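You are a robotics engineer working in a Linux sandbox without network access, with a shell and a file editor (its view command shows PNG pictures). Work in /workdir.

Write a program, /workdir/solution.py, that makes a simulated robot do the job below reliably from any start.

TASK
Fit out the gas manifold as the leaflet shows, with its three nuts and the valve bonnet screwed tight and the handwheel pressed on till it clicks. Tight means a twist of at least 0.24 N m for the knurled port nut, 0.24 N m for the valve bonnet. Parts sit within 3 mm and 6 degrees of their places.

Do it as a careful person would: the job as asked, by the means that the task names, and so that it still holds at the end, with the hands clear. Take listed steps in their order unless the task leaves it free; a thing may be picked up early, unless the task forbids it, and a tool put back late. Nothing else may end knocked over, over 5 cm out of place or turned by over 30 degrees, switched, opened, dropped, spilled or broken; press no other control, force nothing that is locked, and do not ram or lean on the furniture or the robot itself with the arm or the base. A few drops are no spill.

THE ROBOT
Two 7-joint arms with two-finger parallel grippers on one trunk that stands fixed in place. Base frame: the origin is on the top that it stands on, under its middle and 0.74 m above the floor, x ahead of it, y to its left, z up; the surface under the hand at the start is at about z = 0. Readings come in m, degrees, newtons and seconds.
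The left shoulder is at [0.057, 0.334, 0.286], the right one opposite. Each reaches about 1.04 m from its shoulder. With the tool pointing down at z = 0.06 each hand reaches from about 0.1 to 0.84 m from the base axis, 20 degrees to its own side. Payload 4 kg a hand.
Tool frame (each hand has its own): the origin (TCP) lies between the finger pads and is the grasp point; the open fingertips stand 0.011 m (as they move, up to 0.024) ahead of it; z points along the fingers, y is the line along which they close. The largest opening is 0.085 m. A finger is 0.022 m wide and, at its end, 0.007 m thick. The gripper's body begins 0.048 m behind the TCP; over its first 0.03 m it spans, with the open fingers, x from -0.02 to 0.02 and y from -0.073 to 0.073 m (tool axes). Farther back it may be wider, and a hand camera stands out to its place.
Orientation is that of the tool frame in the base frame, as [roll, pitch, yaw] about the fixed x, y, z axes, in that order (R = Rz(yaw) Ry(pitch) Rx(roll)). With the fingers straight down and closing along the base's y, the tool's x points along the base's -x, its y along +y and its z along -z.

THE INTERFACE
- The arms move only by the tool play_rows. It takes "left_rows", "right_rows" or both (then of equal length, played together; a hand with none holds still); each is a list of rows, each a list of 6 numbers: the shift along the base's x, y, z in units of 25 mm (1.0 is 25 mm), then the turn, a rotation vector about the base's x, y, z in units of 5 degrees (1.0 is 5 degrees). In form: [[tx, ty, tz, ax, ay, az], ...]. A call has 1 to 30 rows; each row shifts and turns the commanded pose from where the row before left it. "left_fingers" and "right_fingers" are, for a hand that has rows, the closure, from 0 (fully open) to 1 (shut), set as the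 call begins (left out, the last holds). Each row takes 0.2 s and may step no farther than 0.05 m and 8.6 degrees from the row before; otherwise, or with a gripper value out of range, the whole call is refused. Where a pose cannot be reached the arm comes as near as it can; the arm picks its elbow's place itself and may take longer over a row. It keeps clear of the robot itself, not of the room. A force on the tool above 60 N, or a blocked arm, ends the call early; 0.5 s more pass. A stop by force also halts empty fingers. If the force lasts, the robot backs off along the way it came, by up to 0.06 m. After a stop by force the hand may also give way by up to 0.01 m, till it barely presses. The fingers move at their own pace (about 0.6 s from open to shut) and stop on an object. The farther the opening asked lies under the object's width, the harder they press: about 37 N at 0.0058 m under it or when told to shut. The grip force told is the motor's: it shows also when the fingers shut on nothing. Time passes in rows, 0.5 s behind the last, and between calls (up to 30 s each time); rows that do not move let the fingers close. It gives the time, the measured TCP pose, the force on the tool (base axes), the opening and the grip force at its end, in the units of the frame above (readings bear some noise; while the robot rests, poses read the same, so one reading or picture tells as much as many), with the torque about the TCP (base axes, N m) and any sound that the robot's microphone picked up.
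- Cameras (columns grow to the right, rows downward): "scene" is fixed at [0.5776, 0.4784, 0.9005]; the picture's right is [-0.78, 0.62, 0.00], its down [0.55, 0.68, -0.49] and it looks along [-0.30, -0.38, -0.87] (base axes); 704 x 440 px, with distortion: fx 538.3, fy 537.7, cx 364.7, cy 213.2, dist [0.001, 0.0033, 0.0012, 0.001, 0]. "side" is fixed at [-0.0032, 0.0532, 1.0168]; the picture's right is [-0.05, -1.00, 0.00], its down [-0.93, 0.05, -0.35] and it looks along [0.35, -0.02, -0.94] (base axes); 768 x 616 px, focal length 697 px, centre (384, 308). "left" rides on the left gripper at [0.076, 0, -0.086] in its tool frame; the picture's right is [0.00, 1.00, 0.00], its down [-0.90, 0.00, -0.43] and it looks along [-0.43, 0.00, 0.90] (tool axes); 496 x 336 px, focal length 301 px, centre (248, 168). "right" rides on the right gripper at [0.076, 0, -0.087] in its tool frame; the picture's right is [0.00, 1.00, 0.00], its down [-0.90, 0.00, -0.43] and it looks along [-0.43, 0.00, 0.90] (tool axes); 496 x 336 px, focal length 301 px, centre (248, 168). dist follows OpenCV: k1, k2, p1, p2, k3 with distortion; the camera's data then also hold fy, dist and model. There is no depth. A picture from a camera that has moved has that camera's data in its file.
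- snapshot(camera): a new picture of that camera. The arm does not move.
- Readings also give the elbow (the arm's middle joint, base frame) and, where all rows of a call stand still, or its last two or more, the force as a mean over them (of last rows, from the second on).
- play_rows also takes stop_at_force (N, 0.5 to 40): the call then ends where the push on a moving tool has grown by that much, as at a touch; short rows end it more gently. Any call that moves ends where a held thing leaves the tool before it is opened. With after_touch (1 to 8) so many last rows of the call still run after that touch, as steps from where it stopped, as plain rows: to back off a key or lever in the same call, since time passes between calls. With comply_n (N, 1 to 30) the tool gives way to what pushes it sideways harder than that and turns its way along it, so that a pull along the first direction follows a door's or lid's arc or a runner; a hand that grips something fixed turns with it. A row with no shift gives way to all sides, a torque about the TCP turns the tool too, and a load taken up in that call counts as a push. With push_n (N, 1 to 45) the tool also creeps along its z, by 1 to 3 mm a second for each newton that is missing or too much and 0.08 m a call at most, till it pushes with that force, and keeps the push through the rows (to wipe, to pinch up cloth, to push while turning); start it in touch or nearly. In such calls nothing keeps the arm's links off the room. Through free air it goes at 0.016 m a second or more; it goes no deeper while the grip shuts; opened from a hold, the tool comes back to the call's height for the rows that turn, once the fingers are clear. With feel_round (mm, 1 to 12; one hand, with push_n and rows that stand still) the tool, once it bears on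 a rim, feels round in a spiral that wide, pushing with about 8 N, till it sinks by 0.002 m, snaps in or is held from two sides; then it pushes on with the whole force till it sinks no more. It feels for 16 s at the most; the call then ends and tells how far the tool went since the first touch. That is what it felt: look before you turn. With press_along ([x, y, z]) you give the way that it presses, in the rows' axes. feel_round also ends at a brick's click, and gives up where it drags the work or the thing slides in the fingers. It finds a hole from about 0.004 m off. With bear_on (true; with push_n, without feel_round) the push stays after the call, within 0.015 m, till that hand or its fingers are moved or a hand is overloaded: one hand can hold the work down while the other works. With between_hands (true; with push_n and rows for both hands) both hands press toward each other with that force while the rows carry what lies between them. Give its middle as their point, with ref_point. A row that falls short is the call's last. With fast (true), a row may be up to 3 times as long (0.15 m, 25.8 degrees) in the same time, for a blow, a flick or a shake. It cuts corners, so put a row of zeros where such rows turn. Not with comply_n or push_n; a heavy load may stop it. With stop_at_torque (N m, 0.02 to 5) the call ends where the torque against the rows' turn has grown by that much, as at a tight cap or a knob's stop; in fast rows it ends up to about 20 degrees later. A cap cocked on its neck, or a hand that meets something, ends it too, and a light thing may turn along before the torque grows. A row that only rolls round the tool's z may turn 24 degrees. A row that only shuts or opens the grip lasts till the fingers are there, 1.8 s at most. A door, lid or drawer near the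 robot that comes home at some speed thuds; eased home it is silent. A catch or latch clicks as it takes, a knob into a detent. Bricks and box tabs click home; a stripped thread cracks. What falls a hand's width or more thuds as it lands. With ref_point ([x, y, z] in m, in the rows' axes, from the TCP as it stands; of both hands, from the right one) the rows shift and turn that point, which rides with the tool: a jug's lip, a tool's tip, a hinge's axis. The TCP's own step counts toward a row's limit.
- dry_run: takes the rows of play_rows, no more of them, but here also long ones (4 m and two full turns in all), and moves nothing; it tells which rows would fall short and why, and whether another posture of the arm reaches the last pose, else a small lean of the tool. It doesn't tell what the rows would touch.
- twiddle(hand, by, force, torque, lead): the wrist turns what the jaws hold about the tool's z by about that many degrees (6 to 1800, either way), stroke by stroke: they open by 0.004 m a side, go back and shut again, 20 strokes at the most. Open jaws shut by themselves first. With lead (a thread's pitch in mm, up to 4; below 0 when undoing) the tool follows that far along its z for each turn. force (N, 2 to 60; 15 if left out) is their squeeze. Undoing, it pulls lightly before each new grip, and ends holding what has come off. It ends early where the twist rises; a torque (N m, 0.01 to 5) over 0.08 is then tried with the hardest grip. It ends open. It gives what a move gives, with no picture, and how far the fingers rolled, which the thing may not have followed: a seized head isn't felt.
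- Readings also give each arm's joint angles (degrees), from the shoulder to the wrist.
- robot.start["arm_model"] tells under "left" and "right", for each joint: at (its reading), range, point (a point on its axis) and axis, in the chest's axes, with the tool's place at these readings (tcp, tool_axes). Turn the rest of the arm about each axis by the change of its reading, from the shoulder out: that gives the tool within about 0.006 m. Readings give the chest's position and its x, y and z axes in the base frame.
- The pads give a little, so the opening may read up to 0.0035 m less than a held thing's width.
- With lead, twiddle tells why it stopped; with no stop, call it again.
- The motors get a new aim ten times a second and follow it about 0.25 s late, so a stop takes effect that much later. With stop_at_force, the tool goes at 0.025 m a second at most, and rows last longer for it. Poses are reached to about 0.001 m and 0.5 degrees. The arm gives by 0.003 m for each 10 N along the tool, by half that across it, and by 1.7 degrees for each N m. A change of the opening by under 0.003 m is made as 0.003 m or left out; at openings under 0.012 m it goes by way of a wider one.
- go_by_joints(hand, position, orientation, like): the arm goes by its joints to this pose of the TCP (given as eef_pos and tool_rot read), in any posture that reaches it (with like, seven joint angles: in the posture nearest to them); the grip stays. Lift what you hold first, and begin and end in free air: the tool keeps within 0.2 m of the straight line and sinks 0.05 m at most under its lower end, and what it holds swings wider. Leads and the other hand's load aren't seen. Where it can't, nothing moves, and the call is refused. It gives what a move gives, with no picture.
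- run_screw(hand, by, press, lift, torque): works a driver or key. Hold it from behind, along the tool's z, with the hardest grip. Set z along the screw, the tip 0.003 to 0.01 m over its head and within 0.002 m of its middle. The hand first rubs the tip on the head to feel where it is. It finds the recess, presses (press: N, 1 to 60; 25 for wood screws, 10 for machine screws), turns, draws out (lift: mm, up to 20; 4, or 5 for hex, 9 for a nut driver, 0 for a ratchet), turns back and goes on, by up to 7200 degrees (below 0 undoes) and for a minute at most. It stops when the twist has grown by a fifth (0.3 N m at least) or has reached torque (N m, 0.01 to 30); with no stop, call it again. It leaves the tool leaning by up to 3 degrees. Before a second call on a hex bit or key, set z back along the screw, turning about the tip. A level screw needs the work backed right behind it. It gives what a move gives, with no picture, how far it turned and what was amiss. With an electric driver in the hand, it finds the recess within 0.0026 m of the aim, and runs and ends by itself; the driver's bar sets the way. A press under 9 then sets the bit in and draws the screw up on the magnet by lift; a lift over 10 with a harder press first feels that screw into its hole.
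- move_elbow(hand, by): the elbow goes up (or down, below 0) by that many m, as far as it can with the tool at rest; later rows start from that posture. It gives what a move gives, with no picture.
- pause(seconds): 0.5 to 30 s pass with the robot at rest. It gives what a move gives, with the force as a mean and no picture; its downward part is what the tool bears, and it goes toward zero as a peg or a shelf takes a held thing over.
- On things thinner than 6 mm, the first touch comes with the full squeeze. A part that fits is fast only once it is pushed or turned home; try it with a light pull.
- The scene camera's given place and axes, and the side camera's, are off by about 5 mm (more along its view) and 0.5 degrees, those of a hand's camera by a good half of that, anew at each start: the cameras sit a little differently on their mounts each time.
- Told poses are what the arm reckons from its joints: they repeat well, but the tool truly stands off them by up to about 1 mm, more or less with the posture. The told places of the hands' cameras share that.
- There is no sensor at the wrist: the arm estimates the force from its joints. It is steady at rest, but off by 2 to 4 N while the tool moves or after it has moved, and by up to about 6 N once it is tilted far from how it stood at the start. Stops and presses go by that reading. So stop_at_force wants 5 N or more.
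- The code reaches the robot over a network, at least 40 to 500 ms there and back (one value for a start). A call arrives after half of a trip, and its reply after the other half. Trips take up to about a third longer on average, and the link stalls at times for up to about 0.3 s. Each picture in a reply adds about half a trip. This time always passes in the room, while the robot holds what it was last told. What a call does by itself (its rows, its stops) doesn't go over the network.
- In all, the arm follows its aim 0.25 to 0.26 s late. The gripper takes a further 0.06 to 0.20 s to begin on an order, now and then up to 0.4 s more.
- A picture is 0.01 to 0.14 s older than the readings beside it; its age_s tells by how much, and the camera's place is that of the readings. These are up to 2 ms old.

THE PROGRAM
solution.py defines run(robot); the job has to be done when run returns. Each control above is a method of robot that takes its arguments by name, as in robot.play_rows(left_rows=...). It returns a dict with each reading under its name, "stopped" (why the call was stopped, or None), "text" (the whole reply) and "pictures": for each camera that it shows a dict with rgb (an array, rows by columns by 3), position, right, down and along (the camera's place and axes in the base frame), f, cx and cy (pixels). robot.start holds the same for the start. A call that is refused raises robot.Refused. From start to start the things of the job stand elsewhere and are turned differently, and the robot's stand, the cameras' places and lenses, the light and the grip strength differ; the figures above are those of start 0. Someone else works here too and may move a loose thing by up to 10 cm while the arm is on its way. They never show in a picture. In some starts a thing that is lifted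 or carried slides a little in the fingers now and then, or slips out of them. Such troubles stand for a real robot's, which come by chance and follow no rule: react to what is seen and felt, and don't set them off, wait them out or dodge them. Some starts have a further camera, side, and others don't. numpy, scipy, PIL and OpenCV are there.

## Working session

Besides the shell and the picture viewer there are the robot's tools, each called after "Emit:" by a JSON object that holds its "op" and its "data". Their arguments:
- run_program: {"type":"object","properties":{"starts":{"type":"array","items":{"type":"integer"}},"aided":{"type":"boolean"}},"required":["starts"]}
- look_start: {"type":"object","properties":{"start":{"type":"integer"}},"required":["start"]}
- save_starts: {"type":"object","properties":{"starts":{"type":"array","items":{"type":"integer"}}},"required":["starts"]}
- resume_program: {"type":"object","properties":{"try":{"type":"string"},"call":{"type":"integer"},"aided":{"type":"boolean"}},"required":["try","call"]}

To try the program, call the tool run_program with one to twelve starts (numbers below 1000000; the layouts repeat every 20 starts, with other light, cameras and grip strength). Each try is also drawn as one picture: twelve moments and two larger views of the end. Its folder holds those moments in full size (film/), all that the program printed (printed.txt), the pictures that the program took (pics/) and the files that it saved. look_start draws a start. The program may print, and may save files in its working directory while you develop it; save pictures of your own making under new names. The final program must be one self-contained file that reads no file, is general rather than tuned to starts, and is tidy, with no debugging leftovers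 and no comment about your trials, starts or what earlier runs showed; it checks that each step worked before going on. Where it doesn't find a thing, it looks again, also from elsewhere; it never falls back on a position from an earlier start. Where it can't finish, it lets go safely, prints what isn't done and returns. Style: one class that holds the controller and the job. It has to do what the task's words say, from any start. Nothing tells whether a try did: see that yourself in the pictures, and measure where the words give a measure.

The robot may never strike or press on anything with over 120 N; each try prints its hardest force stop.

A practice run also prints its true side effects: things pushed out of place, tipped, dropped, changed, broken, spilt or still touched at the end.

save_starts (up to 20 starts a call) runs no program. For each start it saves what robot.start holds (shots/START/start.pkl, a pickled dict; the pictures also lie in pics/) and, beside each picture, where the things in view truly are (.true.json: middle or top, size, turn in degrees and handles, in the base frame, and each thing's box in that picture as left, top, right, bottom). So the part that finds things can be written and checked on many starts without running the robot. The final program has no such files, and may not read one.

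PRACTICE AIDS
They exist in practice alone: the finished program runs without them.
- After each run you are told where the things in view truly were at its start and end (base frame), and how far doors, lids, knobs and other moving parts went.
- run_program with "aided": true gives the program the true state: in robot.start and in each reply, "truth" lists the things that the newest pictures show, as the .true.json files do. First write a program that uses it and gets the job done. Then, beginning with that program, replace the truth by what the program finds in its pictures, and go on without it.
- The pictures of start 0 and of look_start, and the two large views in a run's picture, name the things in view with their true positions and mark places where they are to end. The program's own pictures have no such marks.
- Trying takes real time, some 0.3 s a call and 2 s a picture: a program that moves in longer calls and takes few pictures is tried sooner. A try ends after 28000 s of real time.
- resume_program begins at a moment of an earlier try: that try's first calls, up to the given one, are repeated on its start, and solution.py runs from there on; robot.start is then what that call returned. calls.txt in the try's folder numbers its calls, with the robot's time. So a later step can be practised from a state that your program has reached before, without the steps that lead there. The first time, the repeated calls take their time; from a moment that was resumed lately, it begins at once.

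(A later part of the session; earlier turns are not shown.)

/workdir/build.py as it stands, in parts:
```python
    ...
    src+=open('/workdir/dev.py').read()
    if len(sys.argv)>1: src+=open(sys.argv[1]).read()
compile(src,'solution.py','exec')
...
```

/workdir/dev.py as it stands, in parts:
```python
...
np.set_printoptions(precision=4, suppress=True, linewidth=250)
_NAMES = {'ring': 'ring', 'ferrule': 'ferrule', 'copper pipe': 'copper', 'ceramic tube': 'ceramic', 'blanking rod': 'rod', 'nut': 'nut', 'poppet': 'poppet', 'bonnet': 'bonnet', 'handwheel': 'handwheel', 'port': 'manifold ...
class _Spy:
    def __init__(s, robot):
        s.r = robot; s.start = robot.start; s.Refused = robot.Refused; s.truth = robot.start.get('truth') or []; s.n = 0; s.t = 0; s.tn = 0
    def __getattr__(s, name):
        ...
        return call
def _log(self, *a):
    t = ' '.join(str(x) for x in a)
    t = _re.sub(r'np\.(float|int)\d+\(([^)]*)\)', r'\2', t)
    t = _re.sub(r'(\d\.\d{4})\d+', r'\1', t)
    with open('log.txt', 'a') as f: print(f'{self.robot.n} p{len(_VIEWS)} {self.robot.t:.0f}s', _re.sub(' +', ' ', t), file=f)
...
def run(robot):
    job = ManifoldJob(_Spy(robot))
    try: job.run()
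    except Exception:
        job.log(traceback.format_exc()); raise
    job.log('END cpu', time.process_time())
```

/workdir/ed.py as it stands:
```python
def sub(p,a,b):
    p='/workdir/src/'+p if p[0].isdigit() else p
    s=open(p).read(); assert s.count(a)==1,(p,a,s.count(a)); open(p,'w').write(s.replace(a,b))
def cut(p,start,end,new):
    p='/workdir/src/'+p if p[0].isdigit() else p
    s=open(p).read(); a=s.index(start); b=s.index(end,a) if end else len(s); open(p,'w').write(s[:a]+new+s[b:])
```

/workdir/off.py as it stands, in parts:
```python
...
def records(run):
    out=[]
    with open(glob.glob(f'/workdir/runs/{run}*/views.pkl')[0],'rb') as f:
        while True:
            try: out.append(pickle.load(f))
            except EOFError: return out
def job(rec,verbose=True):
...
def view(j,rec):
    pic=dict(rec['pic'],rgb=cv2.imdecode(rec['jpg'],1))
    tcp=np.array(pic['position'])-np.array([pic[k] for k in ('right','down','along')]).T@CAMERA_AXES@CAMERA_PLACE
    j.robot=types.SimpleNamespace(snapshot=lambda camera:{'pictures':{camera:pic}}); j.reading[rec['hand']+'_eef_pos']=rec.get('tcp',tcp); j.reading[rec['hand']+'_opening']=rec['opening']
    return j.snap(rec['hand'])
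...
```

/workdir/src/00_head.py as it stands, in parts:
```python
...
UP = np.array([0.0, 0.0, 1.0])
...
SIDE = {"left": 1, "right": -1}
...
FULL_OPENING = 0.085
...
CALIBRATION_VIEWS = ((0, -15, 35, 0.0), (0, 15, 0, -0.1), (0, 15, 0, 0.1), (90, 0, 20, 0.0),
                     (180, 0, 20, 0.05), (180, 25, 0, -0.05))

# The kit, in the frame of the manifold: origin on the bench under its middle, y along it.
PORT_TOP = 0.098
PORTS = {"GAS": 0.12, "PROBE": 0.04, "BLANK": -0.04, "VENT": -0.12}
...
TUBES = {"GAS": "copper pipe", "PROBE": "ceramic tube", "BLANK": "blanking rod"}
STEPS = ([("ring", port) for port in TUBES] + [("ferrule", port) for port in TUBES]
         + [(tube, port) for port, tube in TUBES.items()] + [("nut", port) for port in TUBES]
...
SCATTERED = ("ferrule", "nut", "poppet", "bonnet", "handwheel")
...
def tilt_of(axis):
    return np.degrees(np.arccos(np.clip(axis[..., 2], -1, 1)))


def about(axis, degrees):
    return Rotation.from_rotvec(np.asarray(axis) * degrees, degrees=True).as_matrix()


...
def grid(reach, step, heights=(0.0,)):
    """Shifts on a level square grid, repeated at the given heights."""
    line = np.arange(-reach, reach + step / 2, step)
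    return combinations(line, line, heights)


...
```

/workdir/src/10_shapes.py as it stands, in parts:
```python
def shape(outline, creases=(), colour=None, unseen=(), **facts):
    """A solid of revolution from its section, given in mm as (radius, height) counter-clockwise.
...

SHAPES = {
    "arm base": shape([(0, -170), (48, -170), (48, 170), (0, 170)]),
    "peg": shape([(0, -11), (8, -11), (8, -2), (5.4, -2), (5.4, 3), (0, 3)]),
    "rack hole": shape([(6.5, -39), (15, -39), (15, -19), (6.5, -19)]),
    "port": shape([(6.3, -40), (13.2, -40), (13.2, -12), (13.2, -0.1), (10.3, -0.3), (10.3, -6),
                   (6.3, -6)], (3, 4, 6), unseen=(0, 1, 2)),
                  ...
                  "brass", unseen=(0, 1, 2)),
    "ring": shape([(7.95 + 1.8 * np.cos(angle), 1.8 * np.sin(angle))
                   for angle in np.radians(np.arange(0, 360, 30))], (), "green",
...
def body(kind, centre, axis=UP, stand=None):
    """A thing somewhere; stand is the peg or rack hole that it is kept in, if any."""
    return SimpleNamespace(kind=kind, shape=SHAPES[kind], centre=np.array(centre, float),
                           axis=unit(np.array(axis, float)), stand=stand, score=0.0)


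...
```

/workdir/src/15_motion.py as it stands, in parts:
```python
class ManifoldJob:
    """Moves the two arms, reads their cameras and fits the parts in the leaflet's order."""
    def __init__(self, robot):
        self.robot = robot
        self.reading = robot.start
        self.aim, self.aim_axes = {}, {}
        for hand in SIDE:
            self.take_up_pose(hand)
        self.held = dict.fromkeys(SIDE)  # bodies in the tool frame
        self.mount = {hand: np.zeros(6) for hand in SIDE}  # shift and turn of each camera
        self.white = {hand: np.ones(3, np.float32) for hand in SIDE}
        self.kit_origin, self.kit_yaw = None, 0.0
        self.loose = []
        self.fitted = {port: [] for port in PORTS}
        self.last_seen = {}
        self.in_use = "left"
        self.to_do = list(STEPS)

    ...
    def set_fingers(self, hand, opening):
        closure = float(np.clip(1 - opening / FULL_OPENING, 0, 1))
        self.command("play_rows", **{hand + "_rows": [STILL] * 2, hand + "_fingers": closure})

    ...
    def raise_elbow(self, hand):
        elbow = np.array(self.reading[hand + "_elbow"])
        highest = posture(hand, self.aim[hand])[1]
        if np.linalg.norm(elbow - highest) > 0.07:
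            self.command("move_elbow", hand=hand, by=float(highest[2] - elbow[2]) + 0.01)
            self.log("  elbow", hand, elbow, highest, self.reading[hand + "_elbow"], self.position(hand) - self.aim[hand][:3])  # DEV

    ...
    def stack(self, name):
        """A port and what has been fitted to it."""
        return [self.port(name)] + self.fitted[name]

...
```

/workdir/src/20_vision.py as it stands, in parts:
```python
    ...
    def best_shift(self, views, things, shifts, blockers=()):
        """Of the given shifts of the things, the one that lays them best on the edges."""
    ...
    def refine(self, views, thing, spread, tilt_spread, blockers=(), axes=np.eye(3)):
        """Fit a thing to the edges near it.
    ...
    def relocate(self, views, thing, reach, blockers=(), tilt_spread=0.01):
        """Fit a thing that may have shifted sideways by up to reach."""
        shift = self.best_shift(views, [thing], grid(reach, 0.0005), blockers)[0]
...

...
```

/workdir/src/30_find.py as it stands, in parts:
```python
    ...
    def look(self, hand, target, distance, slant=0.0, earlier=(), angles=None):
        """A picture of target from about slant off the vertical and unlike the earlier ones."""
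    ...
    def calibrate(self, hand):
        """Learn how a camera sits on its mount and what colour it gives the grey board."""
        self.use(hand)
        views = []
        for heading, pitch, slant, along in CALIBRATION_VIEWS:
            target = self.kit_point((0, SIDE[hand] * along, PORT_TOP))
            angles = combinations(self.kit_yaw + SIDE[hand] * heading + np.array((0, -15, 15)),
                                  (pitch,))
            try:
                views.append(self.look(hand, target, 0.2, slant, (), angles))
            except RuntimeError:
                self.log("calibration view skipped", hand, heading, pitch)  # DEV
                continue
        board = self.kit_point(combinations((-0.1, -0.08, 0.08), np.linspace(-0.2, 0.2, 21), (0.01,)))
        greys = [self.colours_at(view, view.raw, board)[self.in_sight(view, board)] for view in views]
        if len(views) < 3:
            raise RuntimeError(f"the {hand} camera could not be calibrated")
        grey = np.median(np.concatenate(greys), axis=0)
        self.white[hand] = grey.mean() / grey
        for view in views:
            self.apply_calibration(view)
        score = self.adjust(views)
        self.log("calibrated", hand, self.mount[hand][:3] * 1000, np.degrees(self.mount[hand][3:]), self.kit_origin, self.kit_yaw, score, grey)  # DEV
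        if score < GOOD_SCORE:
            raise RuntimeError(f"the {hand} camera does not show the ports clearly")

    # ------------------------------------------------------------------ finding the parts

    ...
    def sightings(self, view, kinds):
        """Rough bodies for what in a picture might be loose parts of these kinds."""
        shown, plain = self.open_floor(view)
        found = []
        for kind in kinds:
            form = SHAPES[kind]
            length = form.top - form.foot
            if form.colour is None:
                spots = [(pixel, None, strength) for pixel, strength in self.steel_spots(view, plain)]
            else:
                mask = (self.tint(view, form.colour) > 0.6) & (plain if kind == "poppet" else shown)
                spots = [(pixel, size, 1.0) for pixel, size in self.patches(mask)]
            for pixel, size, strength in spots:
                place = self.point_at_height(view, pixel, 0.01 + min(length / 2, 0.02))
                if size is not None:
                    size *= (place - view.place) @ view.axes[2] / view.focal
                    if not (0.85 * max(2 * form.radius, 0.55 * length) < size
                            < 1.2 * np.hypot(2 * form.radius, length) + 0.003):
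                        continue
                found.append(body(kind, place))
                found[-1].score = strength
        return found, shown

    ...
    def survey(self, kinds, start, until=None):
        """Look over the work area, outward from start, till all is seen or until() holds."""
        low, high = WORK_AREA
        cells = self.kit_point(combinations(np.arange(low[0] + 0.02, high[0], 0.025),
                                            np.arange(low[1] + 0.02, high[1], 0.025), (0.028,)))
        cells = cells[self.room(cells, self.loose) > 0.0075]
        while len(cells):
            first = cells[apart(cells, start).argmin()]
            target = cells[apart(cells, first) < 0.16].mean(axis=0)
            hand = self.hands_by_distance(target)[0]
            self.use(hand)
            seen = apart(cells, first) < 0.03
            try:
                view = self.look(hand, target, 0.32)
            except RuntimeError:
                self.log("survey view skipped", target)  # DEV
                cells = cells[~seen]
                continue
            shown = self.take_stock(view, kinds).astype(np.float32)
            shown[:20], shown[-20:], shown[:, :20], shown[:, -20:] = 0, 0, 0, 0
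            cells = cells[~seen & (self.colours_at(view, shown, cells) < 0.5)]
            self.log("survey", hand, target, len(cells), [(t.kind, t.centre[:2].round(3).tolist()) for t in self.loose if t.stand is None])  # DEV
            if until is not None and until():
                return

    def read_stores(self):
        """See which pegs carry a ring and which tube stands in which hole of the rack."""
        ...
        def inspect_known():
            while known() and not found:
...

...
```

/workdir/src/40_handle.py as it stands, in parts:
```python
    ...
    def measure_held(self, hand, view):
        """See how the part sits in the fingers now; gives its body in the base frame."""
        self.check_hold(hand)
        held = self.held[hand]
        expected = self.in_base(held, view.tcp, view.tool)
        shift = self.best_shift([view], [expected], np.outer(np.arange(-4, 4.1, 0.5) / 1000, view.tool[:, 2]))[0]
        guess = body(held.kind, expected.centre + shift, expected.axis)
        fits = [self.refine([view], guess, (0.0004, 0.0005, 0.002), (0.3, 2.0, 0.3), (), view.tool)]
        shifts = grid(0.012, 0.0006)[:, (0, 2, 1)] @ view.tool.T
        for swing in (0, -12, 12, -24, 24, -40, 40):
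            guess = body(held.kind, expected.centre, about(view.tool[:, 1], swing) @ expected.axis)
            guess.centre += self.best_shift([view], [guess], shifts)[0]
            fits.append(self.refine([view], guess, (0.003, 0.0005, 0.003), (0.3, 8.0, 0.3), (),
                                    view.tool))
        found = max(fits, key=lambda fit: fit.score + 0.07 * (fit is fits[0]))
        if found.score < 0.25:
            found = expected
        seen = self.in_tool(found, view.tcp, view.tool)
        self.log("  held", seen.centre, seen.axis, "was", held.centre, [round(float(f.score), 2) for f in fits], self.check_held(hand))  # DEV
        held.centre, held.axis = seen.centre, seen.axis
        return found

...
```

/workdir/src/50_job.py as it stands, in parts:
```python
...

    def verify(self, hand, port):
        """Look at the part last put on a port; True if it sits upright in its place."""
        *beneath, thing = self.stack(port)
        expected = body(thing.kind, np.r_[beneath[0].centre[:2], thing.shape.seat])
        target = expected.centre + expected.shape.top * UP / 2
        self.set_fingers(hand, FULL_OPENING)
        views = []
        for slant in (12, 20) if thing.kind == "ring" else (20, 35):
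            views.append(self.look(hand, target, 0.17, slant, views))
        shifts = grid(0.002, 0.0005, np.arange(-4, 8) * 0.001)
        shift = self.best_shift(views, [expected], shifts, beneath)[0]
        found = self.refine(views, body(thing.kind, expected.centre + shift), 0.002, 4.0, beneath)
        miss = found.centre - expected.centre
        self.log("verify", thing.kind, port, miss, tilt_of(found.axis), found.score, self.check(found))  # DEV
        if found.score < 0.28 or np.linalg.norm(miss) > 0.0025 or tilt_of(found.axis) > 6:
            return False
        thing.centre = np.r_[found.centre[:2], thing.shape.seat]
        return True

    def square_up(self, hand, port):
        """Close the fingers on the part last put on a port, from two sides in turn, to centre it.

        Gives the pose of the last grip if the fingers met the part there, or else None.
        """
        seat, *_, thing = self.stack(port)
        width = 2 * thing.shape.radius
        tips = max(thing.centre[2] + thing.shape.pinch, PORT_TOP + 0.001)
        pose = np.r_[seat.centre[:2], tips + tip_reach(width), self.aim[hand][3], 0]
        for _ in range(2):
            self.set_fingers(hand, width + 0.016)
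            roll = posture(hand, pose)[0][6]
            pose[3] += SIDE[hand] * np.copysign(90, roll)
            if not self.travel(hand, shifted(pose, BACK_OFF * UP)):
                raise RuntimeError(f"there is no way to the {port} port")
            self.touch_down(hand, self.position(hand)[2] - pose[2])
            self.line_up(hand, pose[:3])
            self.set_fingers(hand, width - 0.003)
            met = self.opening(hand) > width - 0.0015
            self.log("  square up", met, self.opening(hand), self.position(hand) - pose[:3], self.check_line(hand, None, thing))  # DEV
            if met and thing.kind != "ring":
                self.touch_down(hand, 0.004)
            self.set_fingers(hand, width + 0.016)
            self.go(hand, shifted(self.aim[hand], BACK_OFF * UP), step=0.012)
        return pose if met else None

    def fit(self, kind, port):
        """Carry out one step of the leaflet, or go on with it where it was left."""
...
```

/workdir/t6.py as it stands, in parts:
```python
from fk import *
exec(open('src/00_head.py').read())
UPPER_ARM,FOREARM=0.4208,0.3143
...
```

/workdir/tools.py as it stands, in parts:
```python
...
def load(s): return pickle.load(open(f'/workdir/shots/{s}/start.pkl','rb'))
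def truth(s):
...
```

View /workdir/tmp/a.png

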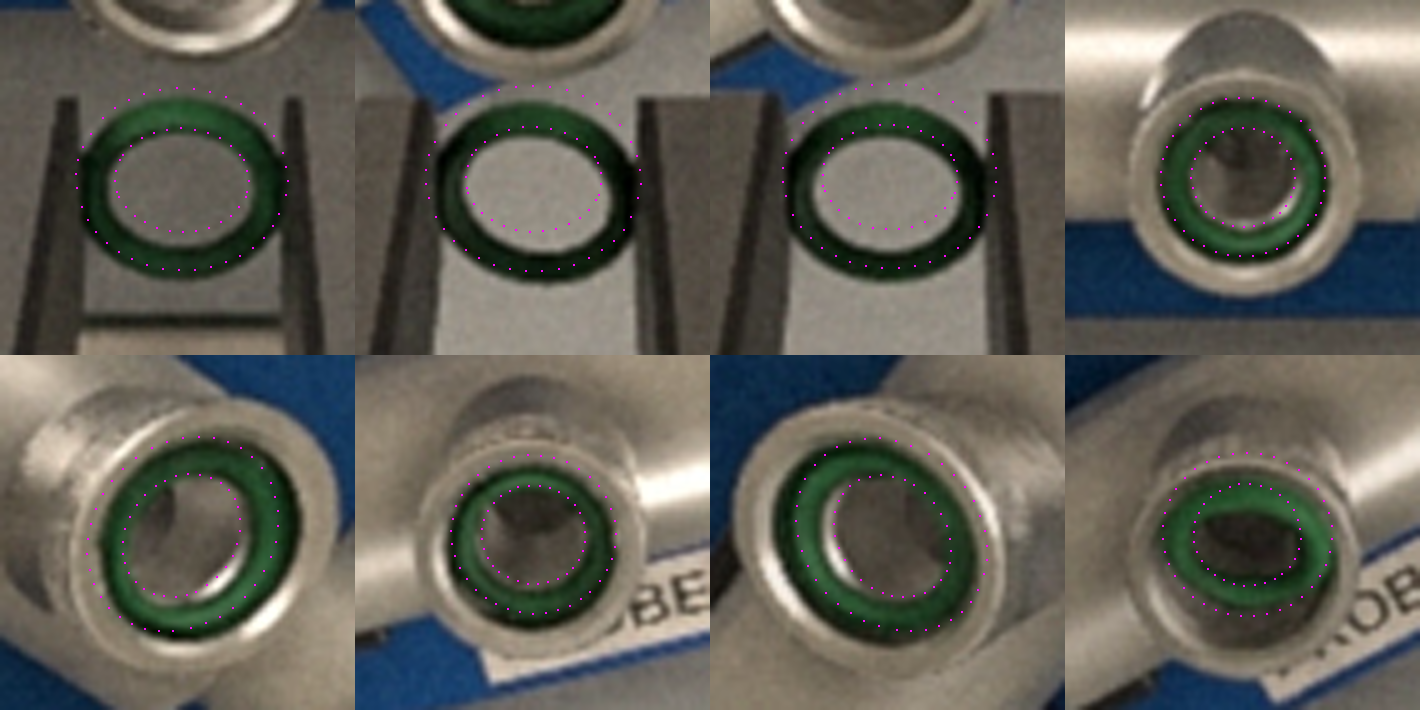

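```bash
cd /workdir && cat > t3.py <<'E'
from off import *
R=records('015')
def ring(Rm,r,unseen=()): return shape([(Rm + r * np.cos(a), r * np.sin(a)) for a in np.radians(np.arange(0, 360, 30))], (), "green",unseen=unseen,seat=0.094, pinch=-0.003)
for p in (30,31,32,39,40,41,45,46):
    r=R[p-1]; j=job(r); v=view(j,r)
    t=min([t for t in r['truth'] if 'ring' in t['name'] and (abs(t['centre'][2]-0.094)>0.004)],key=lambda t:np.linalg.norm(t['centre']-v.tcp))
    res=[]
    for Rm in (7.5,7.65,7.8,7.95,8.1):
        for rr in (1.4,1.55,1.7,1.85,2.0):
            SHAPES['ring']=ring(Rm,rr); res.append((round(float(j.relocate([v],body('ring',t['centre']),0.003,[body('peg',t['centre'])] if t['centre'][2]<0.03 else [],8).score),2),Rm,rr))
    print(p,sorted(res)[::-1][:4])
SHAPES['ring']=ring(7.85,1.7,(0,1,2,3,9,10,11))
for run,ps,port in (('015',(33,34),'GAS'),('015',(35,36),'GAS'),('015',(49,50),'PROBE'),('015',(51,52),'PROBE'),('015',(47,48),'PROBE'),('015',(42,43),'GAS'),('012',(33,34),'GAS'),('012',(41,42),'GAS')):
    R=records(run); j=job(R[ps[0]-1]); vs=[view(j,R[p-1]) for p in ps]
    P=j.port(port); Pf=j.refine(vs,j.relocate(vs,P,0.002),0.002,0.01); e=body('ring',Pf.centre-0.004*UP)
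    s=j.best_shift(vs,[e],grid(0.002,0.0005,np.arange(-4,8)*0.001),[Pf])[0]
    f=j.refine(vs,body('ring',e.centre+s),0.002,8,[Pf]); print(run,ps,(Pf.centre-P.centre)*1000,(f.centre-e.centre)*1000,tilt_of(f.axis).round(1),f.score.round(2))
E
python t3.py
```

```text
30 [(0.82, 8.1, 1.7), (0.82, 7.95, 1.7), (0.81, 7.8, 1.7), (0.8, 8.1, 1.55)]
31 [(0.81, 8.1, 1.55), (0.81, 7.95, 1.7), (0.81, 7.8, 1.7), (0.8, 8.1, 1.7)]
32 [(0.86, 8.1, 1.4), (0.82, 7.95, 1.4), (0.77, 8.1, 1.55), (0.77, 7.8, 1.4)]
39 [(0.82, 7.8, 1.55), (0.82, 7.8, 1.4), (0.81, 8.1, 1.55), (0.81, 7.95, 1.55)]
40 [(0.81, 8.1, 1.4), (0.81, 7.95, 1.55), (0.81, 7.8, 1.4), (0.8, 8.1, 1.55)]
41 [(0.6, 7.8, 1.4), (0.59, 8.1, 1.4), (0.59, 7.95, 1.4), (0.59, 7.65, 1.4)]
45 [(0.79, 8.1, 1.4), (0.79, 7.95, 1.4), (0.79, 7.8, 1.4), (0.77, 8.1, 1.55)]
46 [(0.65, 7.95, 1.4), (0.65, 7.8, 1.4), (0.64, 8.1, 1.4), (0.63, 7.65, 1.4)]
015 (33, 34) [-0.3455  0.7043  0.7338] [0.3438 0.1699 1.5396] 5.1 0.58
015 (35, 36) [-0.7464  0.7616  0.0831] [0.5591 0.2797 1.8281] 5.1 0.67
015 (49, 50) [-0.2926  0.8014  1.08  ] [ 0.4343 -0.2474  1.7724] 6.5 0.62
015 (51, 52) [-0.6282  0.5625  0.1408] [ 0.9064 -0.0164  1.9766] 6.2 0.57
015 (47, 48) [-1.1423  0.4379  0.3377] [ 3.5213 -1.6997  6.6354] 21.0 0.66
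015 (42, 43) [-1.6525  0.6109  0.9716] [ 1.2508 -0.4025 -2.4609] 12.3 0.53
012 (33, 34) [0.1463 1.0309 0.7316] [-2.4952 -0.0806  3.7184] 20.6 0.71
012 (41, 42) [-0.8835  0.5344  1.6391] [-0.3121  0.6839  0.2198] 4.9 0.76
```

```bash
cd /workdir && python - <<'E'
from ed import *
cut('10_shapes.py','    "ring": shape(','    "ferrule"','''    "ring": shape(CORD, (), "green", seat=0.094, pinch=-0.003),
    "ring's hole": shape(CORD, (), "green", unseen=(9, 10, 11, 0, 1, 2, 3)),
''')
sub('10_shapes.py','SHAPES = {','CORD = [(8.0 + 1.5 * np.cos(angle), 1.5 * np.sin(angle)) for angle in np.radians(range(0, 360, 30))]\nSHAPES = {')
cut('50_job.py','    def verify','    def square_up','''    def verify(self, hand, port):
        """Look at the part last put on a port; True if it sits upright in its place."""
        *beneath, thing = self.stack(port)
        kind, slants, shift_limit, tilt_limit = thing.kind, (20, 35), 0.0025, 6.0
        if kind == "ring":  # its outline merges with its mirror image in the bore
            kind, slants, shift_limit, tilt_limit = "ring's hole", (12, 20), 0.0035, 13.0
        expected = body(kind, np.r_[beneath[0].centre[:2], thing.shape.seat])
        self.set_fingers(hand, FULL_OPENING)
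        views = []
        for slant in slants:
            views.append(self.look(hand, expected.centre + thing.shape.top * UP / 2, 0.17, slant, views))
        shifts = grid(0.002, 0.0005, np.arange(-4, 8) * 0.001)
        shift = self.best_shift(views, [expected], shifts, beneath)[0]
        found = self.refine(views, body(kind, expected.centre + shift), 0.002, 0.6 * tilt_limit, beneath)
        miss = found.centre - expected.centre
        self.log("verify", thing.kind, port, miss, tilt_of(found.axis), found.score, self.check(found))  # DEV
        if found.score < 0.28 or np.linalg.norm(miss) > shift_limit or tilt_of(found.axis) > tilt_limit:
            return False
        thing.centre = expected.centre
        return True

''')
sub('dev.py',"_NAMES = {","_NAMES = {\"ring's hole\": 'ring', ")
cut('40_handle.py','        shift = self.best_shift([view], [expected], np.outer','        if found.score < 0.25:','''        pivot = expected.centre + (held.shape.pinch + held.shape.top) / 2 * expected.axis
        fits = []
        for swing, slide in ((0, 4), (0, 16), *((swing, 10) for swing in (-12, 12, -24, 24, -40, 40))):
            turn = about(view.tool[:, 1], swing)
            guess = body(held.kind, pivot + turn @ (expected.centre - pivot), turn @ expected.axis)
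            slides = np.outer(np.arange(-slide, slide + 0.1, 0.5) / 1000, view.tool[:, 2])
            guess.centre += self.best_shift([view], [guess], slides)[0]
            fits.append(self.refine([view], guess, (0.0005, 0.0005, 0.002),
                                    (0.3, 6.0 if swing else 3.0, 0.3), (), view.tool))
        found = max(fits, key=lambda fit: fit.score + 0.07 * (fit is fits[0]))
''')
sub('15_motion.py','by=float(highest[2] - elbow[2]) + 0.01)','by=float(highest[2] - elbow[2]) + 0.08)')
sub('50_job.py','''        for hand in SIDE:
            self.calibrate(hand)
''','''        frames = [self.calibrate(hand) for hand in SIDE]
        self.kit_origin, self.kit_yaw = (np.mean(values, axis=0) for values in zip(*frames))
''')
sub('30_find.py','''does not show the ports clearly")
''','''does not show the ports clearly")
        return self.kit_origin, self.kit_yaw
''')
cut('30_find.py','''        found = []
        for _ in range(2):
            if not inspect_known''',None,'''        found = []
        if not inspect_known() and kind not in SCATTERED:
            self.read_stores()
        if not inspect_known():
            self.searches += 1
            self.survey([kind], self.last_seen.get(kind, near), inspect_known)
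        if not found:
            raise RuntimeError(f"no loose {kind} was found")
        return found[0]

''')
sub('30_find.py','view = self.look(hand, target, 0.32)','view = self.look(hand, target, *SURVEY_VIEWS[self.searches % len(SURVEY_VIEWS)])')
sub('00_head.py','''(180, 25, 0, -0.05))
''','''(180, 25, 0, -0.05))
# Distance and slant of the views; each search takes the next.
SURVEY_VIEWS = ((0.32, 0), (0.29, 0), (0.30, 30))
''')
sub('15_motion.py','        self.last_seen = {}\n','        self.last_seen = {}\n        self.searches = 0\n')
sub('dev.py','''def _log(self, *a):
''','''def _log(self, *a):
    if a[0] == 'STEP':
        with open('states.pkl', 'ab') as f: pickle.dump((self.robot.n, {k: v for k, v in self.__dict__.items() if k not in ('robot', 'reading', 'prepare', 'take_inventory')}), f)
''')
sub('dev.py','''    try: job.run()''','''    if '_STATE' in globals():
        job.robot.n, state = pickle.loads(_STATE); job.__dict__.update(state)
        job.prepare = job.take_inventory = lambda: None
        job.reading = job.robot.pause(seconds=0.5)
        for t in job.loose + sum(job.fitted.values(), []): t.shape = SHAPES[t.kind]
        for k, v in ManifoldJob(job.robot).__dict__.items(): job.__dict__.setdefault(k, v)
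    try: job.run()''')
sub('dev.py',"s.r = robot; s.start = robot.start;","s.r = robot; s.start = robot.start if 'left_eef_pos' in robot.start else robot.pause(seconds=0.5);")
sub('build.py',"    if len(sys.argv)>1: src+=","""    if len(sys.argv)>1 and sys.argv[1]=='resume':
        import pickle
        with open(glob.glob(f'/workdir/runs/{sys.argv[2]}*/states.pkl')[0],'rb') as f:
            while True:
                st=pickle.load(f)
                if st[0]==int(sys.argv[3]): break
        src+=f'_STATE={pickle.dumps(st)!r}\\n'
    elif len(sys.argv)>1: src+=""")
E
python build.py
```

```text
1635 lines
```

Emit:
{"op": "run_program", "data": {"starts": [0], "aided": true}}

```text
start 0: the program ran to its end; ended at 1636 s after 838 calls; force stops 0; side effects: none; picture: runs/016_start0/film.png
truly, at the start (base frame, m): seal ring middle [0.36, 0.37, 0.021], turned -90.0 degrees; brass ferrule middle [0.234, 0.398, 0.017], turned 16.0 degrees; copper inlet pipe middle [0.46, 0.268, 0.049], turned -90.0 degrees; seal ring middle [0.36, 0.315, 0.021], turned -90.0 degrees; brass ferrule middle [0.317, 0.395, 0.017], turned -88.0 degrees; ceramic probe tube middle [0.46, 0.372, 0.049], turned -90.0 degrees; seal ring middle [0.36, 0.26, 0.021], turned -90.0 degrees; brass ferrule middle [0.172, 0.146, 0.007], turned 53.0 degrees; blanking rod middle [0.46, 0.32, 0.049], turned -90.0 degrees; valve poppet middle [0.331, -0.313, 0.024], turned -156.0 degrees; knurled port nut middle [0.186, -0.267, 0.017], turned -131.0 degrees; knurled port nut middle [0.25, 0.097, 0.022], turned 75.0 degrees; knurled port nut middle [0.281, -0.332, 0.022], turned -139.0 degrees; valve bonnet middle [0.465, -0.257, 0.031], turned -144.0 degrees; valve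 handwheel middle [0.378, -0.325, 0.019], turned 12.0 degrees; gas manifold middle [0.415, 0.03, 0.054], turned -90.0 degrees
truly, at the end (base frame, m): seal ring middle [0.415, -0.01, 0.094], turned -144.0 degrees; brass ferrule middle [0.415, -0.01, 0.103], turned -50.0 degrees; copper inlet pipe middle [0.415, 0.15, 0.111], turned -105.0 degrees; seal ring middle [0.415, 0.07, 0.094], turned -120.0 degrees; brass ferrule middle [0.415, 0.07, 0.103], turned -139.0 degrees; ceramic probe tube middle [0.415, 0.07, 0.111], turned -131.0 degrees; seal ring middle [0.415, 0.15, 0.094], turned -101.0 degrees; brass ferrule middle [0.415, 0.15, 0.103], turned 89.0 degrees; blanking rod middle [0.415, -0.01, 0.111], turned -130.0 degrees; valve poppet middle [0.415, -0.09, 0.095], turned -127.0 degrees; knurled port nut middle [0.415, 0.07, 0.102], turned 174.0 degrees; knurled port nut middle [0.415, 0.15, 0.102], turned 74.0 degrees; knurled port nut middle [0.415, -0.01, 0.102], turned -143.0 degrees; valve bonnet middle [0.415, -0.09, 0.11], turned -146.0 degrees; valve handwheel middle [0.415, -0.09, 0.128], turned 50.0 degrees; gas manifold middle [0.415, 0.03, 0.054], turned -90.0 degrees
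The manifold is fitted out.
```

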